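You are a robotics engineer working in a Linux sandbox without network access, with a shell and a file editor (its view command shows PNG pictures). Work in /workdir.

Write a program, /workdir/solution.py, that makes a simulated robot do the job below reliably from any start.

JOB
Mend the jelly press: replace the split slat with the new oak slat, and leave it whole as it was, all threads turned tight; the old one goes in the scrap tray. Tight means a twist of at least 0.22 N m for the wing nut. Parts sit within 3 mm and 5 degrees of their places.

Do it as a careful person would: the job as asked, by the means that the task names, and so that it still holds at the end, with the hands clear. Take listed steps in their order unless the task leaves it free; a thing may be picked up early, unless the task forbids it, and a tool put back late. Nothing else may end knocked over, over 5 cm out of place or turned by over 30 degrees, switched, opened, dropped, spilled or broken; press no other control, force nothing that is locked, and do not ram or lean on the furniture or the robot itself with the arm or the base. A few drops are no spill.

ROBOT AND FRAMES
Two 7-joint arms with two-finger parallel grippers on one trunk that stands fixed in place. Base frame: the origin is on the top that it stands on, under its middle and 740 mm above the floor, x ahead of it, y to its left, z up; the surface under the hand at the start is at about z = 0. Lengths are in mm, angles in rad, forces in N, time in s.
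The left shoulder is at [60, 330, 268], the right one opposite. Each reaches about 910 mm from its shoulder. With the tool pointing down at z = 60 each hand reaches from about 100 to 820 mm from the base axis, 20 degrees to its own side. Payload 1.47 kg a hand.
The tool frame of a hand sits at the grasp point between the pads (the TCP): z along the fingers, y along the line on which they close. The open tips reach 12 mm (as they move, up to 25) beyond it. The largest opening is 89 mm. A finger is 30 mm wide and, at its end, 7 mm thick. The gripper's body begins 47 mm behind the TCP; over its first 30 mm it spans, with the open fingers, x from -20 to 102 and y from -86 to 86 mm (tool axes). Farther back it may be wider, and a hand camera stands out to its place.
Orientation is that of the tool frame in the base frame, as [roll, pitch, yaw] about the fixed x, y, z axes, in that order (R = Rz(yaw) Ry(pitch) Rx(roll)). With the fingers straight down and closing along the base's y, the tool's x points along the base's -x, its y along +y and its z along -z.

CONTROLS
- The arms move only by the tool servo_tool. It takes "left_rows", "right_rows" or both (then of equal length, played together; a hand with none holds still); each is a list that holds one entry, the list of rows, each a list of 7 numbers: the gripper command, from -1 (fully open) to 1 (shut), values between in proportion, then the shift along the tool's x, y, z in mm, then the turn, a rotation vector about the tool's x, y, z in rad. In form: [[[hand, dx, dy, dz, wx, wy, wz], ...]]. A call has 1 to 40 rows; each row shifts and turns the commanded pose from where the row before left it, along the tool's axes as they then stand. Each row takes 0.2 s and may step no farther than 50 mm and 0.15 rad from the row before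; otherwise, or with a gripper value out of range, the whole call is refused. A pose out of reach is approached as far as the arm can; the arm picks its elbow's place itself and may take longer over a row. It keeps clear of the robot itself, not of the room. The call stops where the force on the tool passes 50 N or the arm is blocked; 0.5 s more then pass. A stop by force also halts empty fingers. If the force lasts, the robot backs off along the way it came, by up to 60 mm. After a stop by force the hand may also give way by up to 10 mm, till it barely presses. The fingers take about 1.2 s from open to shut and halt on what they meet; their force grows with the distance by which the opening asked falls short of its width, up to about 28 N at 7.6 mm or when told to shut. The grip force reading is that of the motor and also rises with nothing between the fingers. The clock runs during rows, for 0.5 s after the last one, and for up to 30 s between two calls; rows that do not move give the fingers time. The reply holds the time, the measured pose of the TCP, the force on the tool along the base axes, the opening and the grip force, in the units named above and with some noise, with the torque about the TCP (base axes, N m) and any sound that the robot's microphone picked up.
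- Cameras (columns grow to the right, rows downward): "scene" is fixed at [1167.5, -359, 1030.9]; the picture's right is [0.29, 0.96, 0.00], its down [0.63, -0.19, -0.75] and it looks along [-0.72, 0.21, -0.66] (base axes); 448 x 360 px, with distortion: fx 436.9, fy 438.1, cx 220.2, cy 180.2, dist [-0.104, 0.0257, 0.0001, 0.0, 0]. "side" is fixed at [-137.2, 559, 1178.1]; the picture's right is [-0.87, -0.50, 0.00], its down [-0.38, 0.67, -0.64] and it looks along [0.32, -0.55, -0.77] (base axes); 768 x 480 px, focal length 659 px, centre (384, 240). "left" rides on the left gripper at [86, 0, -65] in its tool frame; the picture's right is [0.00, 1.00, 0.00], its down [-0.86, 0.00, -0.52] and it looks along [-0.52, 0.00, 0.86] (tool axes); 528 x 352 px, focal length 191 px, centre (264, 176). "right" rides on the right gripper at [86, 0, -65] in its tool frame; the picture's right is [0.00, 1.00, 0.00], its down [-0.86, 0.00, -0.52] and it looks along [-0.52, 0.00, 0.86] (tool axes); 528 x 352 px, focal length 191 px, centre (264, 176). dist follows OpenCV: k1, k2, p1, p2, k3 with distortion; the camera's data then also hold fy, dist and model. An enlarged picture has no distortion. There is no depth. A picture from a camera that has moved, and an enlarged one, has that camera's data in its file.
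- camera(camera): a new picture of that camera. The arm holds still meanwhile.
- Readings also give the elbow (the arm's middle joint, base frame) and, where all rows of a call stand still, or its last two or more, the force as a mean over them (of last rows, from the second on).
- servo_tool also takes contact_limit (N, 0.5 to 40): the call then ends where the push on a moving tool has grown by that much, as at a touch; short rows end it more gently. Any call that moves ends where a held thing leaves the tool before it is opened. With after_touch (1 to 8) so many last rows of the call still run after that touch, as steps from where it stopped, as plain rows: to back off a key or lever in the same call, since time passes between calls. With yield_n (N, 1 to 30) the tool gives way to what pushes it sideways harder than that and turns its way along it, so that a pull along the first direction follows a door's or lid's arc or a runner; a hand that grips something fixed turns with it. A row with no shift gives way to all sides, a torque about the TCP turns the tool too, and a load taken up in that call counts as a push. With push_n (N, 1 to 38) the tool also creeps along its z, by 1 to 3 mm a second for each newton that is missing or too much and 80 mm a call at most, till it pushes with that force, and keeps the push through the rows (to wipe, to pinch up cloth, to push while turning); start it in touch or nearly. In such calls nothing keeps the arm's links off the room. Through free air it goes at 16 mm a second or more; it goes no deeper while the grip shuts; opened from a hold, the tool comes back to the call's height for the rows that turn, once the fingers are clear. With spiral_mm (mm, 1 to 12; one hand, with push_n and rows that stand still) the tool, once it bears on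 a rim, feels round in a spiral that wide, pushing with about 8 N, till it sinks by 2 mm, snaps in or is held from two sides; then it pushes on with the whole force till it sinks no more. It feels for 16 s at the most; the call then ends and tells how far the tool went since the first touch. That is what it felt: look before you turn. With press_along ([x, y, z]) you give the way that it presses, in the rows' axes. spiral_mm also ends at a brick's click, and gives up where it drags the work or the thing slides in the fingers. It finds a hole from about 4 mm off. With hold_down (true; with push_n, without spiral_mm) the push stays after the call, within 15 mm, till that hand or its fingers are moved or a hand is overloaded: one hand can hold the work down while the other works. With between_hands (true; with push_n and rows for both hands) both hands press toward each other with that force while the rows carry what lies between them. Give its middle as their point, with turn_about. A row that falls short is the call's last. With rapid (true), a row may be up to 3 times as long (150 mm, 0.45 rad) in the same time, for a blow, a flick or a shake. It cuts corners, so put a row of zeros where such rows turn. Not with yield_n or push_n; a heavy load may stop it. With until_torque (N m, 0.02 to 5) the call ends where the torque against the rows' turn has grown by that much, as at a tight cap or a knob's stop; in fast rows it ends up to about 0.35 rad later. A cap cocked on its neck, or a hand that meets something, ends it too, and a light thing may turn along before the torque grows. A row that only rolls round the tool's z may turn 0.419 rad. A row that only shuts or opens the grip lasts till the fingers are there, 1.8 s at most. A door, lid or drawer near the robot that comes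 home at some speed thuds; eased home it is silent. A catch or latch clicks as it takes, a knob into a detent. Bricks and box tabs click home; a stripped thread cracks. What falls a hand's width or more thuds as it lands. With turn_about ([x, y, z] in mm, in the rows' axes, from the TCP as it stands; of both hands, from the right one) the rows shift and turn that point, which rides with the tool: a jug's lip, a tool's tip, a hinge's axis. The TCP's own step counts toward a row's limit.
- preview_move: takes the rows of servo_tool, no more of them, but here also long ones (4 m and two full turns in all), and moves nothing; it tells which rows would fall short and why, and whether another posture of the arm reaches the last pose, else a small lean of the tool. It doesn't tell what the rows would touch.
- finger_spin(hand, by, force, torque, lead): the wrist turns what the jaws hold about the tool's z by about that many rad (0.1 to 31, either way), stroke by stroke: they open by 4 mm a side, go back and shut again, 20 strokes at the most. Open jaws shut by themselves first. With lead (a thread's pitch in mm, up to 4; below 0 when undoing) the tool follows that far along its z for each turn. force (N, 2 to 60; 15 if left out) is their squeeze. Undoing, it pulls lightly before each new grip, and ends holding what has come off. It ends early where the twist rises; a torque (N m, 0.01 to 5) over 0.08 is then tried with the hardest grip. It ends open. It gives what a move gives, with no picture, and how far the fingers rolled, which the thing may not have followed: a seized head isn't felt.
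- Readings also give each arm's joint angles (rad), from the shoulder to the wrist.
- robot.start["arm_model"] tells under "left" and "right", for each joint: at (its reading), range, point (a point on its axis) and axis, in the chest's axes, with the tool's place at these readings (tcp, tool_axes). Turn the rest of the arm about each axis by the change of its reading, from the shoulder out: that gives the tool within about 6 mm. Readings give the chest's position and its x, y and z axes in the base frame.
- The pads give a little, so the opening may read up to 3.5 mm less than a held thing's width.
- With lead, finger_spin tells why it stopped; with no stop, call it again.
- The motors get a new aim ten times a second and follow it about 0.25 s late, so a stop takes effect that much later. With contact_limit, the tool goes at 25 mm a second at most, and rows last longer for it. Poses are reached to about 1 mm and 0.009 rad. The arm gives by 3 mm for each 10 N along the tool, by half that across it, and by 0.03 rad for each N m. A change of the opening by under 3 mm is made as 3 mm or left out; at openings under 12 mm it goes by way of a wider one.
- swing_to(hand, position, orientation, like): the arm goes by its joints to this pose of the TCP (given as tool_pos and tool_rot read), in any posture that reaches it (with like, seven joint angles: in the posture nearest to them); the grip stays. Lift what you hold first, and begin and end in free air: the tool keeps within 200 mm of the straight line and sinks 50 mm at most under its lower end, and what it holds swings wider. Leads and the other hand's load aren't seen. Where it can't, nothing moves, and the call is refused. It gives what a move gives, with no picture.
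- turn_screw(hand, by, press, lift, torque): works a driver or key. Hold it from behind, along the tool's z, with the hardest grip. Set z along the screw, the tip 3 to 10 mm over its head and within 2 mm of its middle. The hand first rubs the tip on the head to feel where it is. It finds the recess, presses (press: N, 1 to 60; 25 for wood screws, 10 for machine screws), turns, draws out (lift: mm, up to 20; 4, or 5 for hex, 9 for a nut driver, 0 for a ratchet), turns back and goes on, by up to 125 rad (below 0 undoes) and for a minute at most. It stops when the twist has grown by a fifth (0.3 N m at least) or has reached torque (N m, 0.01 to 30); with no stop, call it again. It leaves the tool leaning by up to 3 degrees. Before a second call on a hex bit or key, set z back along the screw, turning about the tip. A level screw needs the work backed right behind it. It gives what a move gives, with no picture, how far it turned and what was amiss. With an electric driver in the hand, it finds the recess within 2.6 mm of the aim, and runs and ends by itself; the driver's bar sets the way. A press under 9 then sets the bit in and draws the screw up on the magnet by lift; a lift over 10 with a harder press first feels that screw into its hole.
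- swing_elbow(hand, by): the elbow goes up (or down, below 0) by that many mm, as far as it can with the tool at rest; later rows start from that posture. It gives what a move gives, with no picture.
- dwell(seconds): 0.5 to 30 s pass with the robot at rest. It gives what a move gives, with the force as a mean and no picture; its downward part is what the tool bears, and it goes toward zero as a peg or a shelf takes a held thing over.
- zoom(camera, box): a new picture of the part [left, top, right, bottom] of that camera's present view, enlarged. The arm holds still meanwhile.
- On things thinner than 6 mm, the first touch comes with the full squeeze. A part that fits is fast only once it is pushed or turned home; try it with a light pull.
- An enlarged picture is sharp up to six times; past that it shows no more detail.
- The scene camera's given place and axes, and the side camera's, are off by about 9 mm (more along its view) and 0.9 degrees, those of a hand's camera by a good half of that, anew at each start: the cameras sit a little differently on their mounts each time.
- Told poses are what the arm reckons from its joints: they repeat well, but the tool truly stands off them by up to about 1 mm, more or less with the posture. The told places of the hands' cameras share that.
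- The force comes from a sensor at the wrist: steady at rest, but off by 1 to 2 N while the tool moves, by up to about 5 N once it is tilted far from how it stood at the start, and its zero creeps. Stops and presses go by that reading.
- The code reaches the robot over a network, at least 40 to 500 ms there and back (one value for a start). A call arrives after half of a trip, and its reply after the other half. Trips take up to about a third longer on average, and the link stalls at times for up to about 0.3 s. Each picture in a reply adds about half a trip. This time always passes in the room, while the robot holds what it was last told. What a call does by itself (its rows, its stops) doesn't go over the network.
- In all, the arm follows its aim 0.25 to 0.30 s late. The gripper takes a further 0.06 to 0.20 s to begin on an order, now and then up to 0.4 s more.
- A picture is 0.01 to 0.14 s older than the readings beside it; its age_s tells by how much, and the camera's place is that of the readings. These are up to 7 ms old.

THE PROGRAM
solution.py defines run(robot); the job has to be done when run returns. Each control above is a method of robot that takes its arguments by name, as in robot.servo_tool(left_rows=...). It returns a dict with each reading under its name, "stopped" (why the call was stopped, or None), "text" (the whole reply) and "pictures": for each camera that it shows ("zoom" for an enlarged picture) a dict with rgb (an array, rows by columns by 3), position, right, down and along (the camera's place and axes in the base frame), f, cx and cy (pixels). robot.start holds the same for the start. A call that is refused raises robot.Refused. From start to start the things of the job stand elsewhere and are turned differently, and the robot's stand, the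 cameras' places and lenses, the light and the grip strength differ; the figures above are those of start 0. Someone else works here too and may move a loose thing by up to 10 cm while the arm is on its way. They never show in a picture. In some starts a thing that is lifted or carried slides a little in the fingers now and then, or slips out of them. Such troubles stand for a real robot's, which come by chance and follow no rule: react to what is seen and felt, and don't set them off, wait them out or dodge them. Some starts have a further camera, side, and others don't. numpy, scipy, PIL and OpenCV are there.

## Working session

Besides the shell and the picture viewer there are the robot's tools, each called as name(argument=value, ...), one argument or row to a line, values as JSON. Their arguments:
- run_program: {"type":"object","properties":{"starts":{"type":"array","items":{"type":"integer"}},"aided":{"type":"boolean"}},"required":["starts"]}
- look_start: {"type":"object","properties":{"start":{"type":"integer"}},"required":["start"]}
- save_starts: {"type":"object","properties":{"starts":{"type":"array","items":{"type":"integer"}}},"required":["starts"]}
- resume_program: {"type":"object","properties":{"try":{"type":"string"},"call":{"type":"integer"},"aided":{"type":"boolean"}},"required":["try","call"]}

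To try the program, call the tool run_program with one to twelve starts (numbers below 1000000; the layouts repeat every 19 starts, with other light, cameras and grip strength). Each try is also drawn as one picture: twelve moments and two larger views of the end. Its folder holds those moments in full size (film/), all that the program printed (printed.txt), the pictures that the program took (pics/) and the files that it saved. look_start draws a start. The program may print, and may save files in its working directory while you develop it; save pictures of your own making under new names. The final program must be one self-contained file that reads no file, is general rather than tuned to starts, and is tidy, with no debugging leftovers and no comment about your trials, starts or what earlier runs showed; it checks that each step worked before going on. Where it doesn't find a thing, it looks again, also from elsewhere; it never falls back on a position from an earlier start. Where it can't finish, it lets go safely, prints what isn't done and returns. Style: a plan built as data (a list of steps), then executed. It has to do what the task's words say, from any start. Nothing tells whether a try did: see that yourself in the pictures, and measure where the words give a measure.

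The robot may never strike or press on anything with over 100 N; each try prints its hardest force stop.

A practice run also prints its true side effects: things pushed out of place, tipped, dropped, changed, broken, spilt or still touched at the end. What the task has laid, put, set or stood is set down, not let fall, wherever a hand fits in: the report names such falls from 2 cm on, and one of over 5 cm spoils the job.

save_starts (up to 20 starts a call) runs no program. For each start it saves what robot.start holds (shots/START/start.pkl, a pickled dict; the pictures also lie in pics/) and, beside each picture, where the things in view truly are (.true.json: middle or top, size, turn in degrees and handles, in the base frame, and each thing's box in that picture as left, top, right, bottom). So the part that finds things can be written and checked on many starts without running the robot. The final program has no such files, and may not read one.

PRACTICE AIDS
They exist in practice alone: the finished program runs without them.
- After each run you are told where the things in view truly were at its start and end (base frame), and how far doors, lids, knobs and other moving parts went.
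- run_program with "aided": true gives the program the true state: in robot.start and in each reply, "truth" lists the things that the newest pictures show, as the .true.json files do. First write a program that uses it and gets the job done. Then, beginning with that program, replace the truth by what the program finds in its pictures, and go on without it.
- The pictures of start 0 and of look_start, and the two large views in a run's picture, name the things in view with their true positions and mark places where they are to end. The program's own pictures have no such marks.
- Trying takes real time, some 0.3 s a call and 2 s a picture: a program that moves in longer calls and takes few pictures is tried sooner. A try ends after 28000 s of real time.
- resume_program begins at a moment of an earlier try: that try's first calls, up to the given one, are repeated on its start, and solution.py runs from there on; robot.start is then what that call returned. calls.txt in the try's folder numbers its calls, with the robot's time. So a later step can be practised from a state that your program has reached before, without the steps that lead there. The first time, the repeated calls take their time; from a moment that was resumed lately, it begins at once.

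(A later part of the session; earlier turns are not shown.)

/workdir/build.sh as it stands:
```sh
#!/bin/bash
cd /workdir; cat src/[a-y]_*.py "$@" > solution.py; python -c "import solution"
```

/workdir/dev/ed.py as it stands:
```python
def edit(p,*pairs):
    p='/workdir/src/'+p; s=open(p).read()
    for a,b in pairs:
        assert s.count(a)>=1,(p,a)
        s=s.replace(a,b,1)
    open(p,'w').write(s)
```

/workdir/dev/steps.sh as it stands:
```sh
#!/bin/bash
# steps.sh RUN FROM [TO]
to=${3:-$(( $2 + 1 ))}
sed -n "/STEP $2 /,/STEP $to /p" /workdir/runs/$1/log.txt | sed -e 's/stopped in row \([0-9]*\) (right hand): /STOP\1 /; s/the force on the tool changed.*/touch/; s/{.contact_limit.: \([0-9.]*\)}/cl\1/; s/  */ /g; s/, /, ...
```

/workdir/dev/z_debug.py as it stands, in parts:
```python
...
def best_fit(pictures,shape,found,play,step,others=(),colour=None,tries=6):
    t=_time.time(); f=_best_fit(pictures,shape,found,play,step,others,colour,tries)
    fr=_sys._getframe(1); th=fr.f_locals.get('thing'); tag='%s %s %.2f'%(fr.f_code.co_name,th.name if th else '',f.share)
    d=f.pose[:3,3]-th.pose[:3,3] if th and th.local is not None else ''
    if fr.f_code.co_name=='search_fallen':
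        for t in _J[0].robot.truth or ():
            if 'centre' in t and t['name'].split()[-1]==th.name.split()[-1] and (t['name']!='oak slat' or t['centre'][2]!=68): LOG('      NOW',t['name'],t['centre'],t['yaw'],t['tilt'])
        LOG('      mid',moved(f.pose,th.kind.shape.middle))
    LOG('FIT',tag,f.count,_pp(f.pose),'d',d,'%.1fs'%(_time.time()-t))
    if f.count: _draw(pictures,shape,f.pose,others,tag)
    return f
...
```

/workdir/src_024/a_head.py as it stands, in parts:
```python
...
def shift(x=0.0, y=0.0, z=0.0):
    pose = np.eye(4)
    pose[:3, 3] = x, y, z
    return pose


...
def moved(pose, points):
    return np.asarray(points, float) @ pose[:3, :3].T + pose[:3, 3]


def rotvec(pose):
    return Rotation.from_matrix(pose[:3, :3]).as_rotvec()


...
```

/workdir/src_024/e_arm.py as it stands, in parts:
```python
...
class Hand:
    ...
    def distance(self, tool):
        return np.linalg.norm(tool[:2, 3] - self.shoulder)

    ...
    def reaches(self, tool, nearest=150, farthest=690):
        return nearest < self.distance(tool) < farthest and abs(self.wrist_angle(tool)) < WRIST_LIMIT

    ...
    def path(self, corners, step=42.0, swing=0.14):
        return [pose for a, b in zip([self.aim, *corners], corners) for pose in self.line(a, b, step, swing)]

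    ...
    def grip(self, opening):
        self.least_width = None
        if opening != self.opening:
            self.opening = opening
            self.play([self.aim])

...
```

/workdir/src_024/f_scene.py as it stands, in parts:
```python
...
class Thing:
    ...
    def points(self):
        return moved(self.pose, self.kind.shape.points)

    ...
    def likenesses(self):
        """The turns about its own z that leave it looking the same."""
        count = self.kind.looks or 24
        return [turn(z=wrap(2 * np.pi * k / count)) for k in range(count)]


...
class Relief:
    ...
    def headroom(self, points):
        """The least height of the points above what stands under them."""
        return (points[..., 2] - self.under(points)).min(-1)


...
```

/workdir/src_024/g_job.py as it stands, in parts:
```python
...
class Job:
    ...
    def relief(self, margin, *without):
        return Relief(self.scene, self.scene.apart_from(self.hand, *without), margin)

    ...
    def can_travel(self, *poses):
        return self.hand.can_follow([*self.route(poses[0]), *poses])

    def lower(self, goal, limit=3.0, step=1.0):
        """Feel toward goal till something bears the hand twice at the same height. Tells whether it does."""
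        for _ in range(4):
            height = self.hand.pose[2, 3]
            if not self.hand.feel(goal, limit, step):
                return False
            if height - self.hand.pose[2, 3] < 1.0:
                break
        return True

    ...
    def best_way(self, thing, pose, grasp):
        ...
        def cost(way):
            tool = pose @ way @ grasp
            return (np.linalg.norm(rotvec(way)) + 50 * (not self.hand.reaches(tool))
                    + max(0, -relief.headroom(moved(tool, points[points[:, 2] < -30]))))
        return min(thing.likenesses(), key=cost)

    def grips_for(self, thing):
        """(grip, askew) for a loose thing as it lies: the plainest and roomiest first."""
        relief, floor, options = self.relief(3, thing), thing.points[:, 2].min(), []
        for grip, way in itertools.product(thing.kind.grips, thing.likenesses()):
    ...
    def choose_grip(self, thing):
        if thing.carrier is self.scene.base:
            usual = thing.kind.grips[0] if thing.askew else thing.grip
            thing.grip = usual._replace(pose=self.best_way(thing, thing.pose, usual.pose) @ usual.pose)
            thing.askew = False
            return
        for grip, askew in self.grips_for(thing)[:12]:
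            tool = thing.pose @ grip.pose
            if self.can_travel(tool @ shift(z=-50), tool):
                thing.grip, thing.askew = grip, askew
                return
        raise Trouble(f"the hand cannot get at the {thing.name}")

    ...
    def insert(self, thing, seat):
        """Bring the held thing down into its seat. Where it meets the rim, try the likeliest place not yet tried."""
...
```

```bash
cd /workdir && sed -i 's/t=_time.time(); f=_best_fit/t0=_time.time(); f=_best_fit/; s/(_time.time()-t))/(_time.time()-t0))/' dev/z_debug.py && W=230 dev/steps.sh 024_start36 6 7 | head -60
```

```text
 224 === STEP 6 take off the collar
 225 t374 n1 g0.42 [316.9 -35.2 187.1] J7 -1.91 F [0.1,0.3,0.3] Tz 0.0 w 25.7 
 226 t378 n17 g0.42 [251.5 139. 253.1] J7 0.14 F [0.7,-0.1,0.3] Tz -0.01 w 25.7 ['right hand out of reach,approached as far as the arm can: row 15 (row 15: the arm would meet the other arm; short by 9.0 mm and 0.07 rad)']
 226 PRINT collar: the arm was held up on its way
 227 t379 n2 g0.42 [251.6 138.3 330. ] J7 0.14 F [0.7,0.1,0.4] Tz 0.0 w 25.7 
 228 t381 n5 g0.42 [299.1 125.7 299.8] J7 0.10 F [0.0,0.3,0.4] Tz 0.0 w 25.7 
 229 FIT fit_near press 0.71 746 [298.86 126.17 11.88] y-112.80 t0.19 d [-0.56 -0.36 -0.12] 0.2s
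 230 t382 n3 g0.42 [298.5 126.3 299.9] J7 0.11 F [0.1,0.2,0.3] Tz 0.0 w 25.7 
 231 FIT fit_near collar 0.88 333 [299.24 125.85 106.17] y-112.80 t0.18 d [ 0.26 -0.03 0.29] 0.1s
 232 t385 n11 g0.42 [ 315.6 -228.3 298.1] J7 -0.23 F [0.3,0.2,0.3] Tz -0.01 w 25.7 
 233 FIT fit_near scrap tray 0.42 314 [ 314.54 -226.5 12.64] y-2.24 t0.15 d [-0.54 1.52 0.64] 0.0s
 233 FIT fit_near scrap tray 0.72 339 [ 311.17 -224.77 13.57] y-2.18 t0.11 d [-3.91 3.25 1.57] 0.2s
 234 t388 n6 g0.42 [ 219.9 -156.7 298.3] J7 -0.38 F [0.2,-0.2,0.3] Tz 0.0 w 25.7 
 235 FIT fit_near slat holder 0.84 113 [ 203.61 -156.23 12.64] y87.92 t0.12 d [-0.86 0.28 0.64] 0.0s
 236 t389 n3 g0.42 [ 220.3 -156.8 298.4] J7 -0.38 F [0.3,-0.1,0.4] Tz 0.0 w 25.7 
 237 FIT fit_near new slat 0.85 133 [ 203.55 -156.28 12.35] y87.77 t0.11 d [-0.92 0.23 0.35] 0.0s
 238 t391 n6 g0.42 [317.2 -34.6 299.3] J7 -0.21 F [0.3,0.0,0.4] Tz -0.01 w 25.7 
 239 FIT fit_near yoke 0.80 445 [317.11 -35.23 12.13] y-113.14 t0.04 d [0.29 0.27 0.13] 0.1s
 240 t393 n4 g0.42 [364.1 -96.1 299.2] J7 -0.19 F [0.2,0.1,0.3] Tz -0.01 w 25.7 
 241 FIT fit_near first wing nut 0.77 159 [363.59 -95.76 12.05] y-120.31 t0.03 d [-0.18 0.83 0.05] 0.0s
 242 t395 n4 g0.42 [ 289.2 -117.8 298.6] J7 -0.31 F [0.2,0.3,0.5] Tz -0.01 w 25.7 
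 243 FIT fit_near second wing nut 0.70 33 [ 289.42 -117.22 12.01] y-122.41 t0.03 d [-0.01 1.02 0.01] 0.0s
 244 t397 n11 g0.42 [247.9 141.4 300. ] J7 0.31 F [0.5,0.0,-0.3] Tz 0.0 w 25.7 ['right hand out of reach,approached as far as the arm can: row 8 (row 8: the arm would meet the other arm; short by 7.0 mm and 0.017 rad)']
 244 PRINT collar: the arm was held up on its way
 245 t398 n1 g0.42 [247.5 140.4 330.2] J7 0.29 F [0.7,-0.3,0.2] Tz 0.0 w 25.7 
 246 t399 n4 g0.42 [297.9 125.6 300.3] J7 0.19 F [0.4,0.1,0.1] Tz 0.01 w 25.7 
 247 FIT fit_near press 0.71 745 [299.09 126.2 12.03] y-112.73 t0.19 d [0.23 0.03 0.15] 0.1s
 248 t401 n3 g0.42 [299. 125. 300.2] J7 0.19 F [0.1,0.2,-0.2] Tz 0.0 w 25.7 
 249 FIT fit_near collar 0.89 334 [299.3 125.7 106.35] y-112.73 t0.19 d [-0.12 -0.16 0.03] 0.1s
 250 t404 n11 g0.42 [ 309.8 -225.8 299.5] J7 -0.34 F [0.1,0.0,0.1] Tz 0.0 w 25.7 
 251 FIT fit_near scrap tray 0.68 314 [ 311.19 -224.54 13.41] y-2.19 t0.14 d [0.01 0.23 1.41] 0.0s
 252 t406 n6 g0.42 [ 218.9 -156.6 298.6] J7 -0.49 F [0.5,0.1,0.4] Tz 0.0 w 25.7 
 253 FIT fit_near slat holder 0.83 113 [ 203.53 -156.17 12.71] y87.92 t0.14 d [-0.08 0.06 0.71] 0.0s
 254 t407 n3 g0.42 [ 219.2 -156.7 298.6] J7 -0.49 F [0.2,0.0,0.4] Tz 0.0 w 25.7 
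 255 FIT fit_near new slat 0.84 133 [ 203.52 -156.2 12.26] y87.86 t0.10 d [-0.02 0.08 0.26] 0.1s
 256 t409 n6 g0.42 [316.1 -35. 300.1] J7 -0.32 F [-0.2,-0.1,0.4] Tz 0.0 w 25.7 
 257 FIT fit_near yoke 0.82 446 [317.29 -35.11 12.29] y-113.16 t0.03 d [0.18 0.12 0.29] 0.1s
 258 t411 n4 g0.42 [363. -96.3 299.8] J7 -0.30 F [0.4,0.2,0.0] Tz 0.0 w 25.7 
 259 FIT fit_near first wing nut 0.75 154 [363.53 -95.63 12.13] y-120.34 t0.05 d [-0.06 0.14 0.13] 0.1s
 260 t413 n4 g0.42 [ 288.6 -117.5 299.3] J7 -0.41 F [0.4,0.3,0.3] Tz 0.0 w 25.7 
 261 FIT fit_near second wing nut 0.71 31 [ 289.31 -117.52 11.99] y-122.52 t0.04 d [-0.11 -0.3 -0.01] 0.1s
 262 t416 n11 g0.42 [247.2 138. 300.5] J7 0.30 F [0.7,0.4,0.4] Tz -0.02 w 25.7 ['right hand out of reach,approached as far as the arm can: row 8 (row 8: the arm would meet the other arm; short by 10.0 mm and 0.017 rad)']
 262 PRINT collar: the arm was held up on its way
 263 t416 n1 g0.42 [247.7 137.6 329.4] J7 0.28 F [0.5,-0.1,0.0] Tz -0.02 w 25.7 
 264 t418 n4 g0.42 [299.6 125.5 299.3] J7 0.16 F [0.2,0.1,0.2] Tz 0.01 w 25.7 
 265 FIT fit_near press 0.72 755 [298.98 126.31 12.07] y-112.79 t0.19 d [-0.11 0.11 0.04] 0.1s
 266 t420 n3 g0.42 [299.4 125.6 299.7] J7 0.16 F [0.3,0.1,0.3] Tz 0.01 w 25.7 
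 267 FIT fit_near collar 0.89 333 [299.16 125.86 106.3 ] y-112.79 t0.20 d [-0.03 0.05 -0.09] 0.1s
 268 t423 n11 g0.42 [ 312.5 -225.2 298.6] J7 -0.30 F [0.2,0.3,0.4] Tz 0.01 w 25.7 
 269 FIT fit_near scrap tray 0.67 314 [ 311.38 -224.69 13.44] y-2.17 t0.12 d [ 0.2 -0.16 1.44] 0.1s
 270 t425 n6 g0.42 [ 220.4 -156.9 299.1] J7 -0.46 F [0.4,0.6,0.0] Tz 0.0 w 25.7 
 271 FIT fit_near slat holder 0.84 112 [ 203.66 -156.07 12.52] y88.03 t0.13 d [0.13 0.1 0.52] 0.0s
 272 t426 n3 g0.42 [ 220.6 -156.9 299.1] J7 -0.46 F [0.2,0.6,0.1] Tz 0.0 w 25.7 
 273 FIT fit_near new slat 0.85 133 [ 203.73 -156.18 12.29] y87.76 t0.10 d [0.2 0.02 0.29] 0.0s
 274 t428 n6 g0.42 [317.4 -35.2 299.2] J7 -0.28 F [0.4,0.4,0.0] Tz 0.0 w 25.7 
 275 FIT fit_near yoke 0.80 446 [316.71 -34.96 12.31] y-113.18 t0.08 d [-0.58 0.15 0.31] 0.1s
 276 t430 n4 g0.42 [364.2 -95.8 299.2] J7 -0.26 F [0.4,0.5,0.4] Tz -0.01 w 25.7 
 277 FIT fit_near first wing nut 0.77 159 [363.51 -95.66 12.11] y-120.45 t0.02 d [-0.02 -0.04 0.11] 0.1s
 278 t432 n4 g0.42 [ 289.8 -117.6 298.7] J7 -0.38 F [0.6,0.5,0.1] Tz -0.01 w 25.7 
 279 FIT fit_near second wing nut 0.69 41 [ 289.33 -117.21 11.99] y-122.43 t0.02 d [ 0.02 0.31 -0.01] 0.0s
```

```bash
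cd /workdir && ls runs/024_start36/film | head -20; sed -n 1,6p runs/024_start36/calls.txt | cut -c1-600; cat dev/kin.py | head -60
```

```text
00_0s.png
01_31s.png
02_55s.png
03_80s.png
04_105s.png
05_136s.png
06_165s.png
07_212s.png
08_265s.png
09_332s.png
10_388s.png
11_473s.png
1 1.5 s servo_tool
2 2.3 s servo_tool
3 3.5 s servo_tool
4 3.6 s camera
5 4.5 s servo_tool
6 7.1 s servo_tool
import pickle,numpy as np
from scipy.spatial.transform import Rotation as R
from scipy.optimize import least_squares
np.set_printoptions(precision=2,suppress=True,linewidth=200)
st=pickle.load(open('/workdir/shots/0/start.pkl','rb')); M=st['arm_model']['right']
AT=np.array(M['at']); RG=np.array(M['range']); PT=np.array(M['point'])+[0,0,268]; AX=np.array(M['axis']); AX/=np.linalg.norm(AX,axis=1)[:,None]
T0=np.eye(4); T0[:3,3]=np.array(M['tcp'])+[0,0,268]; T0[:3,:3]=np.array(M['tool_axes']).T
def fk(q,all=False):
    T=np.eye(4); P=[]
    for p,a,d in zip(PT,AX,q-AT):
        P.append(T[:3,:3]@p+T[:3,3]); S=np.eye(4); S[:3,:3]=R.from_rotvec(a*d).as_matrix(); S[:3,3]=p-S[:3,:3]@p; T=T@S
    return (T@T0,np.array(P)) if all else T@T0
def ik(T,q0):
    def f(q):
        E=fk(q); return np.r_[E[:3,3]-T[:3,3],200*R.from_matrix(E[:3,:3]@T[:3,:3].T).as_rotvec(),0.05*(q-q0)]
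    r=least_squares(f,q0,bounds=(RG[:,0]+.03,RG[:,1]-.03)); return r.x,np.linalg.norm(r.fun[:6])
if __name__=='__main__':
  for z in (40,70,100,150,220):
    for d in (150,170,200,240,280):
        T=np.diag([-1.,1,-1,1]); T[:3,:3]=R.from_euler('z',np.pi).as_matrix()@T[:3,:3]; T[:3,3]=60+d,-330,z
        q,e=ik(T,np.array([0,0,0,.5,0,.5,0.])); print(z,d,q,round(e,1),fk(q,1)[1][3])
```

View /workdir/runs/024_start36/film.png

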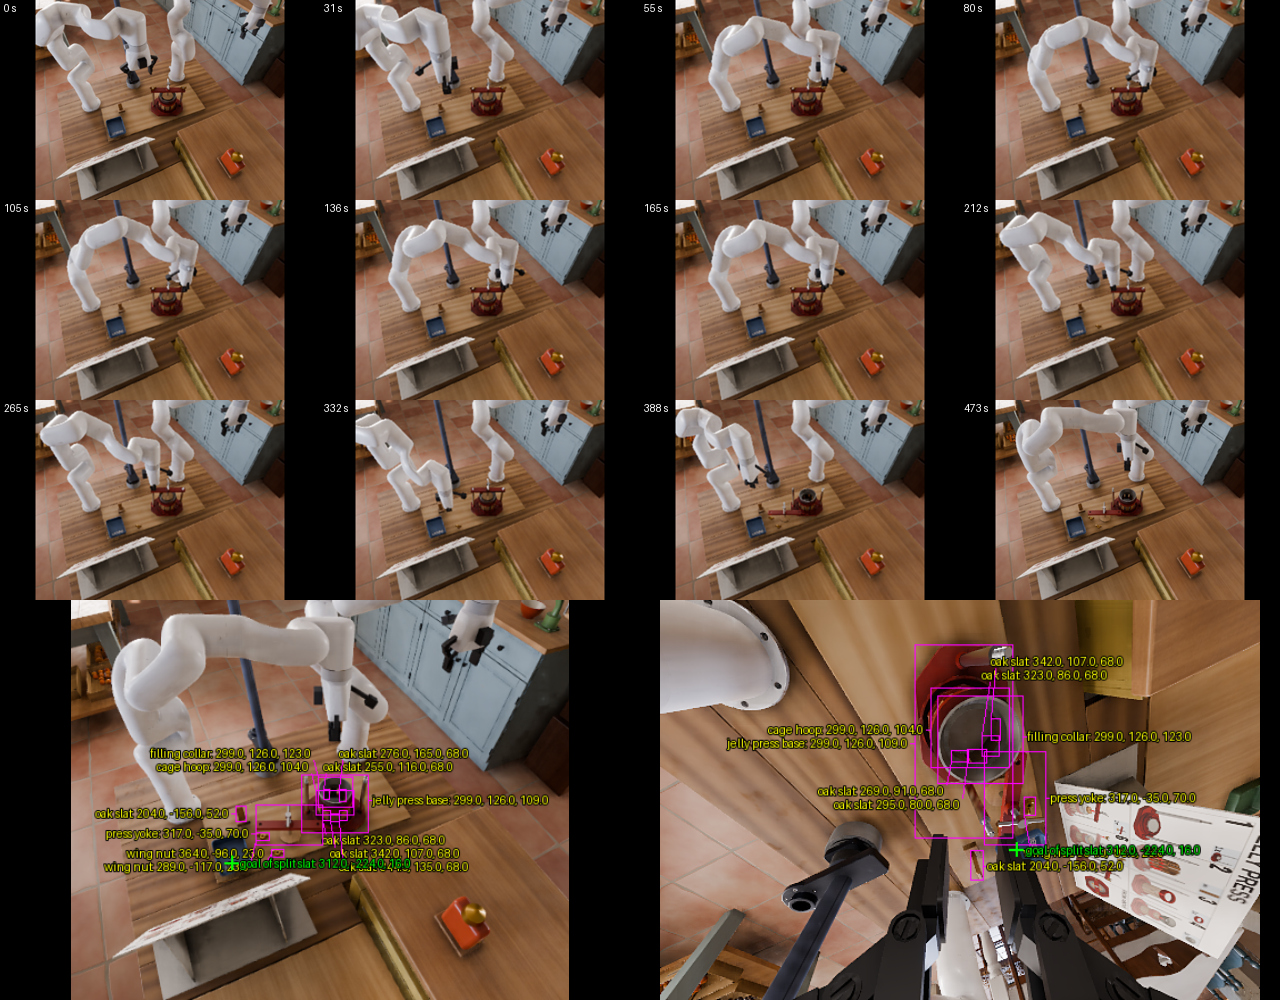

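```bash
cd /workdir && python - <<'E'
import sys; sys.path.insert(0,'dev')
from ed import edit
edit('g_job.py',('''            return (np.linalg.norm(rotvec(way)) + 50 * (not self.hand.reaches(tool))
                    + max(0, -relief.headroom(moved(tool, points[points[:, 2] < -30]))))
        return min(thing.likenesses(), key=cost)
''','''            return (np.linalg.norm(rotvec(way)) + 50 * (not self.hand.reaches(tool))
                    + max(0, 280 - self.idle_hand.distance(tool @ shift(z=-300))) / 20
                    + max(0, -relief.headroom(moved(tool, points[points[:, 2] < -30]))))

        ways = sorted(thing.likenesses(), key=cost)
        return next((way for way in ways[:12] if self.can_come_in(pose @ way @ grasp)), ways[0])
'''),
('''    def lower(self, goal''','''    def can_come_in(self, tool):
        return self.can_travel(tool @ shift(z=-60), tool)

    def lower(self, goal'''),
('''            tool = thing.pose @ grip.pose
            if self.can_travel(tool @ shift(z=-50), tool):
''','''            if self.can_come_in(thing.pose @ grip.pose):
'''))
E
./build.sh dev/z_debug.py; grep -n "preview" runs/024_start37/log.txt | head -5
```

```text
124: 115    preview every row is in reach
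211: 199    preview every row is in reach
240: 220    preview every row is in reach
261: 239    preview every row is in reach
283: 258    preview every row is in reach
```

run_program(
  starts=[36,37,25,21,7,2,31,32],
  aided=true,
)

```text
start 36: the program ran to its end; ended at 1122 s after 681 calls; force stops 0; side effects: none; picture: runs/025_start36/film.png
truly, at the start (base frame, mm): jelly press base middle [299.0, 126.0, 109.0], turned -114.0 degrees; oak slat middle [203.0, -156.0, 52.0], turned -93.0 degrees; oak slat middle [254.0, 116.0, 68.0], turned -78.0 degrees; oak slat middle [269.0, 92.0, 68.0], turned -42.0 degrees; oak slat middle [323.0, 86.0, 68.0], turned 30.0 degrees; oak slat middle [341.0, 108.0, 68.0], turned 66.0 degrees; oak slat middle [344.0, 136.0, 68.0], turned 102.0 degrees; oak slat middle [330.0, 160.0, 68.0], turned 138.0 degrees; oak slat middle [304.0, 172.0, 68.0], turned 174.0 degrees; oak slat middle [276.0, 166.0, 68.0], turned -150.0 degrees; cage hoop middle [299.0, 126.0, 104.0], turned -114.0 degrees; filling collar middle [299.0, 126.0, 123.0], turned -114.0 degrees; press yoke middle [299.0, 126.0, 183.0], turned -114.0 degrees; wing nut middle [334.0, 206.0, 202.0], turned -114.0 degrees; wing nut middle [264.0, 46.0, 202.0], turned -114.0 degrees; split slat middle [257.0, 145.0, 68.0], turned -114.0 degrees
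truly, at the end (base frame, mm): jelly press base middle [299.0, 125.0, 109.0], turned -114.0 degrees; oak slat middle [258.0, 144.0, 68.0], turned 66.0 degrees; oak slat middle [254.0, 115.0, 68.0], turned -78.0 degrees; oak slat middle [269.0, 91.0, 68.0], turned -42.0 degrees; oak slat middle [295.0, 80.0, 68.0], turned -6.0 degrees; oak slat middle [322.0, 85.0, 68.0], turned 30.0 degrees; oak slat middle [341.0, 107.0, 68.0], turned 66.0 degrees; oak slat middle [344.0, 135.0, 68.0], turned 102.0 degrees; oak slat middle [330.0, 159.0, 68.0], turned 138.0 degrees; oak slat middle [304.0, 171.0, 68.0], turned 174.0 degrees; oak slat middle [276.0, 165.0, 68.0], turned -150.0 degrees; cage hoop middle [299.0, 126.0, 104.0], turned -112.0 degrees; filling collar middle [300.0, 126.0, 123.0], turned -110.0 degrees; press yoke middle [300.0, 126.0, 183.0], turned -114.0 degrees; wing nut middle [334.0, 205.0, 202.0], turned -58.0 degrees; wing nut middle [264.0, 46.0, 202.0], turned 122.0 degrees

start 37: the program ran to its end; ended at 1116 s after 650 calls; force stops 0; side effects: none; picture: runs/025_start37/film.png
truly, at the start (base frame, mm): jelly press base middle [350.0, 89.0, 109.0], turned -111.0 degrees; oak slat middle [296.0, -70.0, 52.0], turned -87.0 degrees; oak slat middle [306.0, 77.0, 68.0], turned -75.0 degrees; oak slat middle [347.0, 43.0, 68.0], turned -3.0 degrees; oak slat middle [375.0, 50.0, 68.0], turned 33.0 degrees; oak slat middle [393.0, 72.0, 68.0], turned 69.0 degrees; oak slat middle [395.0, 101.0, 68.0], turned 105.0 degrees; oak slat middle [353.0, 135.0, 68.0], turned 177.0 degrees; oak slat middle [325.0, 128.0, 68.0], turned -147.0 degrees; cage hoop middle [350.0, 89.0, 104.0], turned -111.0 degrees; filling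 collar middle [350.0, 89.0, 123.0], turned -111.0 degrees; press yoke middle [350.0, 89.0, 183.0], turned -111.0 degrees; wing nut middle [382.0, 170.0, 202.0], turned -111.0 degrees; wing nut middle [318.0, 8.0, 202.0], turned -111.0 degrees; split slat middle [307.0, 106.0, 68.0], turned -111.0 degrees; scrap tray inside top [411.0, -127.0, 16.0], turned -87.0 degrees
truly, at the end (base frame, mm): jelly press base middle [349.0, 88.0, 109.0], turned -111.0 degrees; oak slat middle [306.0, 104.0, 68.0], turned -111.0 degrees; oak slat middle [304.0, 76.0, 68.0], turned -75.0 degrees; oak slat middle [346.0, 42.0, 68.0], turned -4.0 degrees; oak slat middle [374.0, 49.0, 68.0], turned 33.0 degrees; oak slat middle [392.0, 71.0, 68.0], turned 69.0 degrees; oak slat middle [393.0, 99.0, 68.0], turned 105.0 degrees; oak slat middle [352.0, 134.0, 68.0], turned 176.0 degrees; oak slat middle [324.0, 126.0, 68.0], turned -147.0 degrees; cage hoop middle [349.0, 88.0, 104.0], turned -112.0 degrees; filling collar middle [349.0, 87.0, 123.0], turned -111.0 degrees; press yoke middle [349.0, 88.0, 183.0], turned -112.0 degrees; wing nut middle [381.0, 169.0, 202.0], turned -65.0 degrees; wing nut middle [317.0, 7.0, 202.0], turned -70.0 degrees; split slat middle [409.0, -128.0, 27.0], turned 89.0 degrees; scrap tray inside top [411.0, -126.0, 16.0], turned -87.0 degrees

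start 25: the program ran to its end; ended at 1077 s after 688 calls; force stops 0; side effects: none; picture: runs/025_start25/film.png
truly, at the start (base frame, mm): jelly press base middle [237.0, -73.0, 109.0], turned -87.0 degrees; oak slat middle [205.0, -235.0, 52.0], turned -90.0 degrees; oak slat middle [201.0, -101.0, 68.0], turned -51.0 degrees; oak slat middle [225.0, -117.0, 68.0], turned -15.0 degrees; oak slat middle [253.0, -116.0, 68.0], turned 21.0 degrees; oak slat middle [275.0, -98.0, 68.0], turned 57.0 degrees; oak slat middle [283.0, -70.0, 68.0], turned 93.0 degrees; oak slat middle [273.0, -44.0, 68.0], turned 129.0 degrees; oak slat middle [249.0, -28.0, 68.0], turned 165.0 degrees; oak slat middle [221.0, -30.0, 68.0], turned -159.0 degrees; oak slat middle [198.0, -47.0, 68.0], turned -123.0 degrees; cage hoop middle [237.0, -73.0, 104.0], turned -87.0 degrees; filling collar middle [237.0, -73.0, 123.0], turned -87.0 degrees; press yoke middle [237.0, -73.0, 183.0], turned -87.0 degrees; wing nut middle [233.0, 14.0, 202.0], turned -87.0 degrees; wing nut middle [241.0, -159.0, 202.0], turned -87.0 degrees
truly, at the end (base frame, mm): jelly press base middle [237.0, -75.0, 109.0], turned -87.0 degrees; oak slat middle [191.0, -76.0, 68.0], turned -87.0 degrees; oak slat middle [202.0, -103.0, 68.0], turned -51.0 degrees; oak slat middle [254.0, -117.0, 68.0], turned 21.0 degrees; oak slat middle [276.0, -100.0, 68.0], turned 57.0 degrees; oak slat middle [283.0, -72.0, 68.0], turned 93.0 degrees; oak slat middle [273.0, -46.0, 68.0], turned 129.0 degrees; oak slat middle [250.0, -30.0, 68.0], turned 165.0 degrees; oak slat middle [221.0, -31.0, 68.0], turned -159.0 degrees; oak slat middle [199.0, -49.0, 68.0], turned -123.0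 degrees; cage hoop middle [237.0, -73.0, 104.0], turned -87.0 degrees; filling collar middle [238.0, -75.0, 123.0], turned -87.0 degrees; press yoke middle [238.0, -75.0, 183.0], turned -87.0 degrees; wing nut middle [233.0, 12.0, 202.0], turned -55.0 degrees; wing nut middle [241.0, -161.0, 202.0], turned 101.0 degrees; split slat middle [315.0, -300.0, 27.0], turned 30.0 degrees

start 21: the program ran to its end; ended at 1129 s after 667 calls; force stops 0; side effects: none; picture: runs/025_start21/film.png
truly, at the start (base frame, mm): jelly press base middle [289.0, -9.0, 109.0], turned -111.0 degrees; oak slat middle [196.0, -220.0, 52.0], turned -94.0 degrees; oak slat middle [245.0, -21.0, 68.0], turned -75.0 degrees; oak slat middle [260.0, -45.0, 68.0], turned -39.0 degrees; oak slat middle [286.0, -55.0, 68.0], turned -3.0 degrees; oak slat middle [314.0, -48.0, 68.0], turned 33.0 degrees; oak slat middle [332.0, -26.0, 68.0], turned 69.0 degrees; oak slat middle [334.0, 3.0, 68.0], turned 105.0 degrees; oak slat middle [292.0, 37.0, 68.0], turned 177.0 degrees; oak slat middle [264.0, 30.0, 68.0], turned -147.0 degrees; cage hoop middle [289.0, -9.0, 104.0], turned -111.0 degrees; filling collar middle [289.0, -9.0, 123.0], turned -111.0 degrees; press yoke middle [289.0, -9.0, 183.0], turned -111.0 degrees; wing nut middle [321.0, 72.0, 202.0], turned -111.0 degrees; wing nut middle [257.0, -90.0, 202.0], turned -111.0 degrees; split slat middle [246.0, 8.0, 68.0], turned -111.0 degrees
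truly, at the end (base frame, mm): jelly press base middle [288.0, -10.0, 109.0], turned -111.0 degrees; oak slat middle [245.0, 6.0, 68.0], turned 69.0 degrees; oak slat middle [243.0, -22.0, 68.0], turned -76.0 degrees; oak slat middle [259.0, -46.0, 68.0], turned -40.0 degrees; oak slat middle [285.0, -56.0, 68.0], turned -3.0 degrees; oak slat middle [313.0, -49.0, 68.0], turned 33.0 degrees; oak slat middle [331.0, -27.0, 68.0], turned 69.0 degrees; oak slat middle [332.0, 1.0, 68.0], turned 105.0 degrees; oak slat middle [291.0, 36.0, 68.0], turned 177.0 degrees; oak slat middle [263.0, 29.0, 68.0], turned -147.0 degrees; cage hoop middle [288.0, -9.0, 104.0], turned -111.0 degrees; filling collar middle [288.0, -11.0, 123.0], turned -112.0 degrees; press yoke middle [288.0, -10.0, 183.0], turned -111.0 degrees; wing nut middle [320.0, 71.0, 202.0], turned 112.0 degrees; wing nut middle [256.0, -91.0, 202.0], turned 55.0 degrees; split slat middle [308.0, -231.0, 27.0], turned 163.0 degrees

start 7: the program ran to its end; ended at 1207 s after 640 calls; force stops 0; side effects: none; picture: runs/025_start7/film.png
truly, at the start (base frame, mm): jelly press base middle [371.0, 90.0, 109.0], turned -77.0 degrees; oak slat middle [274.0, -224.0, 52.0], turned -96.0 degrees; oak slat middle [341.0, 56.0, 68.0], turned -41.0 degrees; oak slat middle [367.0, 45.0, 68.0], turned -5.0 degrees; oak slat middle [395.0, 51.0, 68.0], turned 31.0 degrees; oak slat middle [414.0, 72.0, 68.0], turned 67.0 degrees; oak slat middle [416.0, 101.0, 68.0], turned 103.0 degrees; oak slat middle [402.0, 125.0, 68.0], turned 139.0 degrees; oak slat middle [375.0, 136.0, 68.0], turned 175.0 degrees; oak slat middle [348.0, 130.0, 68.0], turned -149.0 degrees; oak slat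 middle [329.0, 108.0, 68.0], turned -113.0 degrees; cage hoop middle [371.0, 90.0, 104.0], turned -77.0 degrees; filling collar middle [371.0, 90.0, 123.0], turned -77.0 degrees; press yoke middle [371.0, 90.0, 183.0], turned -77.0 degrees; wing nut middle [352.0, 175.0, 202.0], turned -77.0 degrees; wing nut middle [391.0, 6.0, 202.0], turned -77.0 degrees
truly, at the end (base frame, mm): jelly press base middle [372.0, 92.0, 109.0], turned -77.0 degrees; oak slat middle [327.0, 82.0, 68.0], turned 103.0 degrees; oak slat middle [342.0, 57.0, 68.0], turned -41.0 degrees; oak slat middle [396.0, 52.0, 68.0], turned 31.0 degrees; oak slat middle [415.0, 74.0, 68.0], turned 67.0 degrees; oak slat middle [418.0, 102.0, 68.0], turned 103.0 degrees; oak slat middle [403.0, 126.0, 68.0], turned 139.0 degrees; oak slat middle [377.0, 138.0, 68.0], turned 175.0 degrees; oak slat middle [349.0, 131.0, 68.0], turned -149.0 degrees; oak slat middle [330.0, 110.0, 68.0], turned -114.0 degrees; cage hoop middle [373.0, 92.0, 104.0], turned -77.0 degrees; filling collar middle [374.0, 92.0, 123.0], turned -79.0 degrees; press yoke middle [372.0, 92.0, 183.0], turned -77.0 degrees; wing nut middle [353.0, 177.0, 202.0], turned 119.0 degrees; wing nut middle [392.0, 7.0, 202.0], turned 104.0 degrees; split slat middle [376.0, -303.0, 27.0], turned -99.0 degrees

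start 2: the program ran to its end; ended at 1142 s after 683 calls; force stops 0; side effects: none; picture: runs/025_start2/film.png
truly, at the start (base frame, mm): jelly press base middle [289.0, -9.0, 109.0], turned -111.0 degrees; oak slat middle [196.0, -220.0, 52.0], turned -94.0 degrees; oak slat middle [245.0, -21.0, 68.0], turned -75.0 degrees; oak slat middle [286.0, -55.0, 68.0], turned -3.0 degrees; oak slat middle [314.0, -48.0, 68.0], turned 33.0 degrees; oak slat middle [332.0, -26.0, 68.0], turned 69.0 degrees; oak slat middle [334.0, 3.0, 68.0], turned 105.0 degrees; oak slat middle [318.0, 26.0, 68.0], turned 141.0 degrees; oak slat middle [292.0, 37.0, 68.0], turned 177.0 degrees; oak slat middle [264.0, 30.0, 68.0], turned -147.0 degrees; cage hoop middle [289.0, -9.0, 104.0], turned -111.0 degrees; filling collar middle [289.0, -9.0, 123.0], turned -111.0 degrees; press yoke middle [289.0, -9.0, 183.0], turned -111.0 degrees; wing nut middle [321.0, 72.0, 202.0], turned -111.0 degrees; wing nut middle [257.0, -90.0, 202.0], turned -111.0 degrees; split slat middle [246.0, 8.0, 68.0], turned -111.0 degrees
truly, at the end (base frame, mm): jelly press base middle [289.0, -10.0, 109.0], turned -111.0 degrees; oak slat middle [247.0, 7.0, 68.0], turned -111.0 degrees; oak slat middle [245.0, -21.0, 68.0], turned -75.0 degrees; oak slat middle [287.0, -55.0, 68.0], turned -3.0 degrees; oak slat middle [314.0, -48.0, 68.0], turned 33.0 degrees; oak slat middle [332.0, -26.0, 68.0], turned 69.0 degrees; oak slat middle [334.0, 2.0, 68.0], turned 105.0 degrees; oak slat middle [319.0, 26.0, 68.0], turned 141.0 degrees; oak slat middle [292.0, 36.0, 68.0], turned 177.0 degrees; oak slat middle [265.0, 29.0, 68.0], turned -147.0 degrees; cage hoop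 middle [289.0, -9.0, 104.0], turned -104.0 degrees; filling collar middle [290.0, -9.0, 123.0], turned -110.0 degrees; press yoke middle [290.0, -9.0, 183.0], turned -112.0 degrees; wing nut middle [321.0, 71.0, 202.0], turned 114.0 degrees; wing nut middle [258.0, -91.0, 202.0], turned -68.0 degrees; split slat middle [308.0, -231.0, 27.0], turned 165.0 degrees
hoop: it slipped out of the fingers

start 31: the program ran to its end; ended at 1340 s after 642 calls; force stops 0; side effects: none; picture: runs/025_start31/film.png
truly, at the start (base frame, mm): jelly press base middle [275.0, 24.0, 109.0], turned -76.0 degrees; oak slat middle [271.0, -263.0, 52.0], turned -85.0 degrees; oak slat middle [246.0, -11.0, 68.0], turned -40.0 degrees; oak slat middle [272.0, -22.0, 68.0], turned -4.0 degrees; oak slat middle [300.0, -15.0, 68.0], turned 32.0 degrees; oak slat middle [318.0, 7.0, 68.0], turned 68.0 degrees; oak slat middle [320.0, 35.0, 68.0], turned 104.0 degrees; oak slat middle [305.0, 59.0, 68.0], turned 140.0 degrees; oak slat middle [278.0, 70.0, 68.0], turned 176.0 degrees; cage hoop middle [275.0, 24.0, 104.0], turned -76.0 degrees; filling collar middle [275.0, 24.0, 123.0], turned -76.0 degrees; press yoke middle [275.0, 24.0, 183.0], turned -76.0 degrees; wing nut middle [254.0, 108.0, 202.0], turned -76.0 degrees; wing nut middle [296.0, -60.0, 202.0], turned -76.0 degrees; split slat middle [230.0, 13.0, 68.0], turned -76.0 degrees; scrap tray inside top [372.0, -231.0, 16.0], turned 154.0 degrees
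truly, at the end (base frame, mm): jelly press base middle [274.0, 23.0, 109.0], turned -76.0 degrees; oak slat middle [230.0, 12.0, 68.0], turned -76.0 degrees; oak slat middle [245.0, -12.0, 68.0], turned -40.0 degrees; oak slat middle [271.0, -22.0, 68.0], turned -4.0 degrees; oak slat middle [299.0, -16.0, 68.0], turned 32.0 degrees; oak slat middle [317.0, 6.0, 68.0], turned 68.0 degrees; oak slat middle [319.0, 34.0, 68.0], turned 104.0 degrees; oak slat middle [304.0, 58.0, 68.0], turned 140.0 degrees; oak slat middle [278.0, 69.0, 68.0], turned 176.0 degrees; cage hoop middle [274.0, 24.0, 104.0], turned -76.0 degrees; filling collar middle [275.0, 23.0, 123.0], turned -75.0 degrees; press yoke middle [275.0, 24.0, 183.0], turned -76.0 degrees; wing nut middle [253.0, 108.0, 202.0], turned -52.0 degrees; wing nut middle [296.0, -61.0, 202.0], turned 108.0 degrees; split slat middle [370.0, -238.0, 27.0], turned -13.0 degrees; scrap tray inside top [372.0, -231.0, 16.0], turned 154.0 degrees

start 32: the program ran to its end; ended at 1025 s after 641 calls; force stops 0; side effects: none; picture: runs/025_start32/film.png
truly, at the start (base frame, mm): jelly press base middle [316.0, 100.0, 109.0], turned -94.0 degrees; oak slat middle [274.0, -272.0, 52.0], turned -93.0 degrees; oak slat middle [299.0, 57.0, 68.0], turned -22.0 degrees; oak slat middle [351.0, 70.0, 68.0], turned 50.0 degrees; oak slat middle [362.0, 97.0, 68.0], turned 86.0 degrees; oak slat middle [355.0, 124.0, 68.0], turned 122.0 degrees; oak slat middle [333.0, 143.0, 68.0], turned 158.0 degrees; oak slat middle [305.0, 145.0, 68.0], turned -166.0 degrees; oak slat middle [281.0, 129.0, 68.0], turned -130.0 degrees; cage hoop middle [316.0, 100.0, 104.0], turned -94.0 degrees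; filling collar middle [316.0, 100.0, 123.0], turned -94.0 degrees; press yoke middle [316.0, 100.0, 183.0], turned -94.0 degrees; wing nut middle [322.0, 187.0, 202.0], turned -94.0 degrees; wing nut middle [310.0, 13.0, 202.0], turned -94.0 degrees; split slat middle [270.0, 103.0, 68.0], turned -94.0 degrees; scrap tray inside top [367.0, -232.0, 16.0], turned 79.0 degrees
truly, at the end (base frame, mm): jelly press base middle [315.0, 100.0, 109.0], turned -94.0 degrees; oak slat middle [270.0, 104.0, 68.0], turned -94.0 degrees; oak slat middle [298.0, 58.0, 68.0], turned -22.0 degrees; oak slat middle [351.0, 71.0, 68.0], turned 50.0 degrees; oak slat middle [361.0, 97.0, 68.0], turned 86.0 degrees; oak slat middle [354.0, 125.0, 68.0], turned 122.0 degrees; oak slat middle [333.0, 143.0, 68.0], turned 158.0 degrees; oak slat middle [304.0, 145.0, 68.0], turned -166.0 degrees; oak slat middle [280.0, 130.0, 68.0], turned -130.0 degrees; cage hoop middle [315.0, 101.0, 104.0], turned -94.0 degrees; filling collar middle [316.0, 101.0, 123.0], turned -93.0 degrees; press yoke middle [315.0, 101.0, 183.0], turned -94.0 degrees; wing nut middle [321.0, 187.0, 202.0], turned 121.0 degrees; wing nut middle [309.0, 14.0, 202.0], turned -70.0 degrees; split slat middle [368.0, -232.0, 27.0], turned -45.0 degrees; scrap tray inside top [367.0, -232.0, 16.0], turned 79.0 degrees
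```

```bash
cd /workdir; grep -n "PRINT\|STEP" runs/025_start2/log.txt | cut -c1-100; n=$(grep -n "PRINT" runs/025_start2/log.txt | head -1 | cut -d: -f1); sed -n "$((n-12)),$((n+45))p" runs/025_start2/log.txt | sed -e 's/  */ /g; s/, /,/g' | cut -c1-170
```

```text
1:   0 === STEP 0 find the press
23:  15 === STEP 1 find the scrap tray
29:  21 === STEP 2 find the new slat
32:  23 === STEP 3 take off the first wing nut
147: 134 === STEP 4 take off the second wing nut
243: 224 === STEP 5 take off the yoke
268: 247 === STEP 6 take off the collar
291: 267 === STEP 7 take off the hoop
314: 288 === STEP 8 find the split slat
317: 290 === STEP 9 lay the split slat in the scrap tray
347: 315 === STEP 10 put in the new slat
375: 342 === STEP 11 put the hoop back
387: 353 PRINT hoop: it slipped out of the fingers
441: 403 === STEP 12 put the collar back
470: 429 === STEP 13 put the yoke back
498: 454 === STEP 14 screw the second wing nut on tight
614: 566 === STEP 15 screw the first wing nut on tight
729: 679 === STEP 16 look the press over
 342 === STEP 11 put the hoop back
 343 preview every row is in reach
 344 t590 n1 g0.15 [247.3 7.7 167.3] J7 -0.04 F [-0.1,-0.3,-0.3] Tz 0.0 w 37.9 
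 345 t594 n16 g0.15 [ 307.1 -421.6 172.7] J7 -0.71 F [0.2,-0.7,0.0] Tz 0.01 w 37.9 
 346 t599 n22 g0.15 [ 306.4 -421.4 66.9] J7 -0.67 F [0.2,-0.1,0.0] Tz 0.0 w 37.9 {'contact_limit': 8} 
 347 FIT fit_near hoop 0.93 190 [ 349.46 -437.69 0.16] y-111.61 t0.12 d [-0.25 0.29 0.16] 0.1s
 348 t600 n1 g0.15 [ 306.1 -420.4 46.7] J7 -0.65 F [0.2,-0.2,0.1] Tz 0.0 w 37.9 
 349 t602 n6 g0.15 [ 306.4 -420.9 30.2] J7 -0.63 F [0.2,-0.1,0.0] Tz 0.0 w 37.9 {'contact_limit': 5} 
 350 t603 n1 g1.00 [ 306.2 -420.8 30.2] J7 -0.63 F [0.2,0.0,-0.1] Tz 0.03 w 19.2 
 351 t605 n7 g1.00 [ 305.8 -420.6 58.3] J7 -0.66 F [0.1,-0.1,-2.4] Tz 0.0 w 19.2 {'contact_limit': 15} 
 352 preview every row is in reach
 353 t607 n19 g1.00 [ 306.9 -420.9 207.8] J7 -0.72 F [0.2,-0.1,0.0] Tz 0.0 w 0.0 stopped in row 4 (right hand): the held thing left the tool; the commanded pose is now th
 353 PRINT hoop: it slipped out of the fingers
 354 t608 n1 g0.15 [ 307.2 -420.9 207.8] J7 -0.72 F [0.1,-0.4,-0.2] Tz 0.01 w 37.9 
 355 t610 n3 g0.15 [ 307.1 -420.5 330. ] J7 -0.74 F [0.3,-0.4,-0.1] Tz 0.0 w 37.9 
 356 t613 n13 g0.15 [289.3 -8.8 300.2] J7 0.07 F [0.1,-0.3,-0.1] Tz 0.01 w 37.9 
 357 FIT fit_near press 0.65 1427 [289.38 -9.3 12.53] y-111.47 t0.13 d [-0.38 0.27 0.15] 0.2s
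 358 t617 n13 g0.15 [ 351.3 -438.1 300. ] J7 0.47 F [0.6,-0.2,0.0] Tz 0.0 w 37.9 
 359 FIT fit_near hoop 0.00 0 [0. 0. 0.] y0.00 t0.00 d [-351.01 438.11 0. ] 0.1s
 359 FIT fit_near hoop 0.00 0 [0. 0. 0.] y0.00 t0.00 d [-351.01 438.11 0. ] 0.1s
 360 t619 n3 g0.15 [ 351.3 -438.3 300. ] J7 0.47 F [0.5,-0.3,-0.1] Tz 0.01 w 37.9 
 362 t621 n9 g0.15 [ 351.1 -438.1 299.7] J7 -1.69 F [0.1,-0.3,0.1] Tz 0.0 w 37.9 
 363 NOW cage hoop [305.0,-420.0,9.0] -110.0 0
 363 mid [ 304.87 -419.55 9.17]
 363 FIT search_fallen hoop 0.84 418 [ 304.87 -419.53 0.67] y-55.40 t0.19 d [-46.13 18.58 0.67] 2.1s
 364 t656 n16 g0.15 [ 308.5 -229.5 299.4] J7 0.27 F [0.2,-0.5,-0.1] Tz 0.01 w 37.9 
 365 FIT fit_near scrap tray 0.75 321 [ 308.88 -229.5 13.45] y77.53 t0.31 d [0.07 0.11 1.45] 0.1s
 366 t657 n4 g0.15 [ 249.5 -199.6 299.6] J7 0.23 F [0.3,-0.7,0.0] Tz 0.0 w 37.9 
 367 FIT fit_near slat holder 0.86 138 [ 195.62 -220.08 12.49] y-94.00 t0.14 d [-0.69 -0.12 0.49] 0.1s
 368 t659 n4 g0.15 [ 307. -234.3 299.4] J7 0.28 F [0.3,-0.2,-0.1] Tz 0.0 w 37.9 
 369 FIT fit_near split slat 0.81 97 [ 326.03 -194.95 27.31] y-16.38 t89.64 d [-0.13 0.14 0.69] 0.1s
 370 t662 n11 g0.15 [253.6 112.1 300.3] J7 -0.00 F [0.7,-0.5,0.0] Tz 0.0 w 37.9 
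 371 FIT fit_near yoke 0.72 460 [205.2 111.41 11.96] y-111.30 t0.03 d [ 0.66 -0.22 -0.04] 0.1s
 372 t664 n5 g0.15 [340.8 163.7 299. ] J7 -0.04 F [0.5,-0.3,0.3] Tz 0.01 w 37.9 
 373 FIT fit_near collar 0.90 333 [340.46 164.27 12.22] y-141.35 t0.07 d [-0.57 0.44 0.22] 0.1s
 374 t666 n4 g0.15 [270.4 168.5 299.7] J7 -0.02 F [0.4,-0.3,-0.4] Tz 0.01 w 37.9 
 375 FIT fit_near first wing nut 0.78 173 [257.38 168.95 11.65] y-127.05 t0.06 d [-0.27 0.21 -0.35] 0.1s
 376 t668 n4 g0.15 [288.4 226.4 299.7] J7 -0.02 F [0.2,-0.4,-0.3] Tz 0.01 w 37.9 
 377 FIT fit_near second wing nut 0.77 201 [250.51 226.99 11.67] y-80.10 t0.06 d [-0.57 0.31 -0.33] 0.2s
 378 preview every row is in reach
 379 t674 n21 g0.15 [ 262. -399.1 172.5] J7 -0.67 F [0.2,-0.2,0.0] Tz 0.0 w 37.9 
 380 t678 n21 g0.15 [ 262.5 -398.6 67.5] J7 -0.65 F [0.3,-0.3,-0.1] Tz 0.01 w 37.9 {'contact_limit': 8} 
 381 FIT fit_near hoop 0.91 191 [ 305.27 -419.75 0.23] y-115.40 t0.08 d [ 0.4 -0.23 0.23] 0.2s
 382 t680 n1 g0.15 [ 262.8 -398.5 46.7] J7 -0.63 F [-0.1,-0.3,0.0] Tz 0.01 w 37.9 
 383 t681 n1 g0.15 [ 262.5 -399.5 48.1] J7 -0.63 F [0.1,-0.2,-0.2] Tz 0.01 w 37.9 
 384 t681 n1 g0.15 [ 262.6 -399.4 46.8] J7 -0.61 F [0.1,-0.7,-0.1] Tz 0.0 w 37.9 
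 385 t683 n6 g0.15 [ 262.5 -399.8 30.5] J7 -0.59 F [0.3,-0.5,0.0] Tz 0.01 w 37.9 {'contact_limit': 5} 
 386 t685 n1 g1.00 [ 262.4 -399.8 30.5] J7 -0.59 F [0.1,-0.2,0.1] Tz -0.03 w 19.2 
 387 t687 n7 g1.00 [ 262.9 -400.2 58.5] J7 -0.63 F [0.0,-0.3,-2.5] Tz 0.0 w 19.2 {'contact_limit': 15} 
 388 preview every row is in reach
 389 t692 n18 g1.00 [247.7 7.9 177.3] J7 -0.08 F [0.3,-0.5,-2.4] Tz 0.0 w 19.2 
 390 t693 n4 g1.00 [247.6 8. 158. ] J7 -0.09 F [0.0,-0.4,-2.2] Tz 0.01 w 19.2 {'contact_limit': 8} 
 391 FIT fit_near press 0.69 812 [289.46 -9.72 12.4 ] y-111.33 t0.14 d [ 0.08 -0.41 -0.13] 0.2s
 392 FIT measure_held hoop 0.89 164 [291.44 -10.22 127.52] y-111.68 t0.33 d [ 0.02 -1.13 -0.02] 0.2s
 393 t695 n1 g1.00 [245.2 7.7 156.6] J7 -0.09 F [0.3,-0.5,-2.2] Tz 0.0 w 19.2 
 394 t696 n5 g1.00 [244.9 7.6 142.4] J7 -0.09 F [0.3,-0.5,-2.0] Tz 0.01 w 19.2 {'contact_limit': 4} 
 395 t697 n1 g1.00 [245.5 8. 141.6] J7 -0.09 F [0.2,-0.5,-2.1] Tz 0.01 w 19.2 
 396 t701 n19 g1.00 [245.5 8.4 130.2] J7 -0.09 F [0.4,-0.2,-2.2] Tz 0.01 w 19.2 {'contact_limit': 3.0} stopped in row 15 (right hand): the force on the tool changed by as
```

```bash
cd /workdir && for s in 31 32 7; do echo $s; grep -A1 "STEP" runs/025_start$s/log.txt | grep -o " t[0-9]* n" | tr -d 'n\n'; echo; done; grep -h "search_fallen" -B2 runs/025_start*/log.txt | cut -c1-150; cat runs/025_start2/printed.txt
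```

```text
31
 t4  t38  t52  t575  t1336 
32
 t3  t32  t43  t450  t1023 
7
 t4  t38  t49  t533  t1205 
 315       NOW split slat [308.0, -231.0, 27.0] -126.0 90
 315       mid [ 307.96 -230.71   26.83]
 315 FIT search_fallen split slat 0.73 215 [ 326.16 -195.09   26.62] y-17.90 t89.69 d [1.11 2.4  0.71] 1.9s
--
 363       NOW cage hoop [305.0, -420.0, 9.0] -110.0 0
 363       mid [ 304.87 -419.55    9.17]
 363 FIT search_fallen hoop 0.84 418 [ 304.87 -419.53    0.67] y-55.40 t0.19 d [-46.13  18.58   0.67] 2.1s
--
 301       NOW split slat [308.0, -231.0, 27.0] 70.0 90
 301       mid [ 307.63 -231.68   27.73]
 301 FIT search_fallen split slat 0.80 285 [ 326.04 -196.17   27.68] y148.65 t89.93 d [1.73 3.8  2.17] 3.7s
--
 351       NOW split slat [315.0, -300.0, 27.0] 53.0 90
 351       mid [ 316.17 -300.99   28.  ]
 351 FIT search_fallen split slat 0.74 285 [ 336.52 -266.56   27.81] y11.07 t89.73 d [2.06 1.58 3.78] 2.0s
--
 300       NOW split slat [370.0, -237.0, 27.0] -23.0 90
 300       mid [ 369.42 -237.73   26.93]
 300 FIT search_fallen split slat 0.78 224 [ 377.51 -198.56   26.76] y-5.71 t89.75 d [-1.43 -2.3   1.58] 3.1s
--
 303       NOW split slat [368.0, -232.0, 27.0] 43.0 90
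 303       mid [ 367.04 -231.36   26.53]
 303 FIT search_fallen split slat 0.83 265 [ 374.67 -192.09   26.53] y-10.53 t89.99 d [1.7  3.67 0.99] 2.0s
--
 327       NOW split slat [312.0, -223.0, 27.0] -131.0 90
 327       mid [ 311.31 -222.4    27.22]
 327 FIT search_fallen split slat 0.73 211 [ 322.45 -183.99   27.23] y-16.83 t90.02 d [0.42 5.62 0.99] 1.6s
--
 314       NOW split slat [409.0, -128.0, 27.0] 62.0 90
 314       mid [ 409.91 -126.17   27.68]
 314 FIT search_fallen split slat 0.67 293 [ 391.43 -161.64   28.  ] y142.44 t90.46 d [-32.73 -63.25   3.02] 1.9s
--
 306       NOW split slat [376.0, -304.0, 27.0] -66.0 90
 306       mid [ 376.22 -302.91   27.75]
 306 FIT search_fallen split slat 0.84 218 [ 399.38 -270.29   27.68] y-30.04 t89.90 d [-1.59 -1.48  1.31] 1.6s
hoop: it slipped out of the fingers
```

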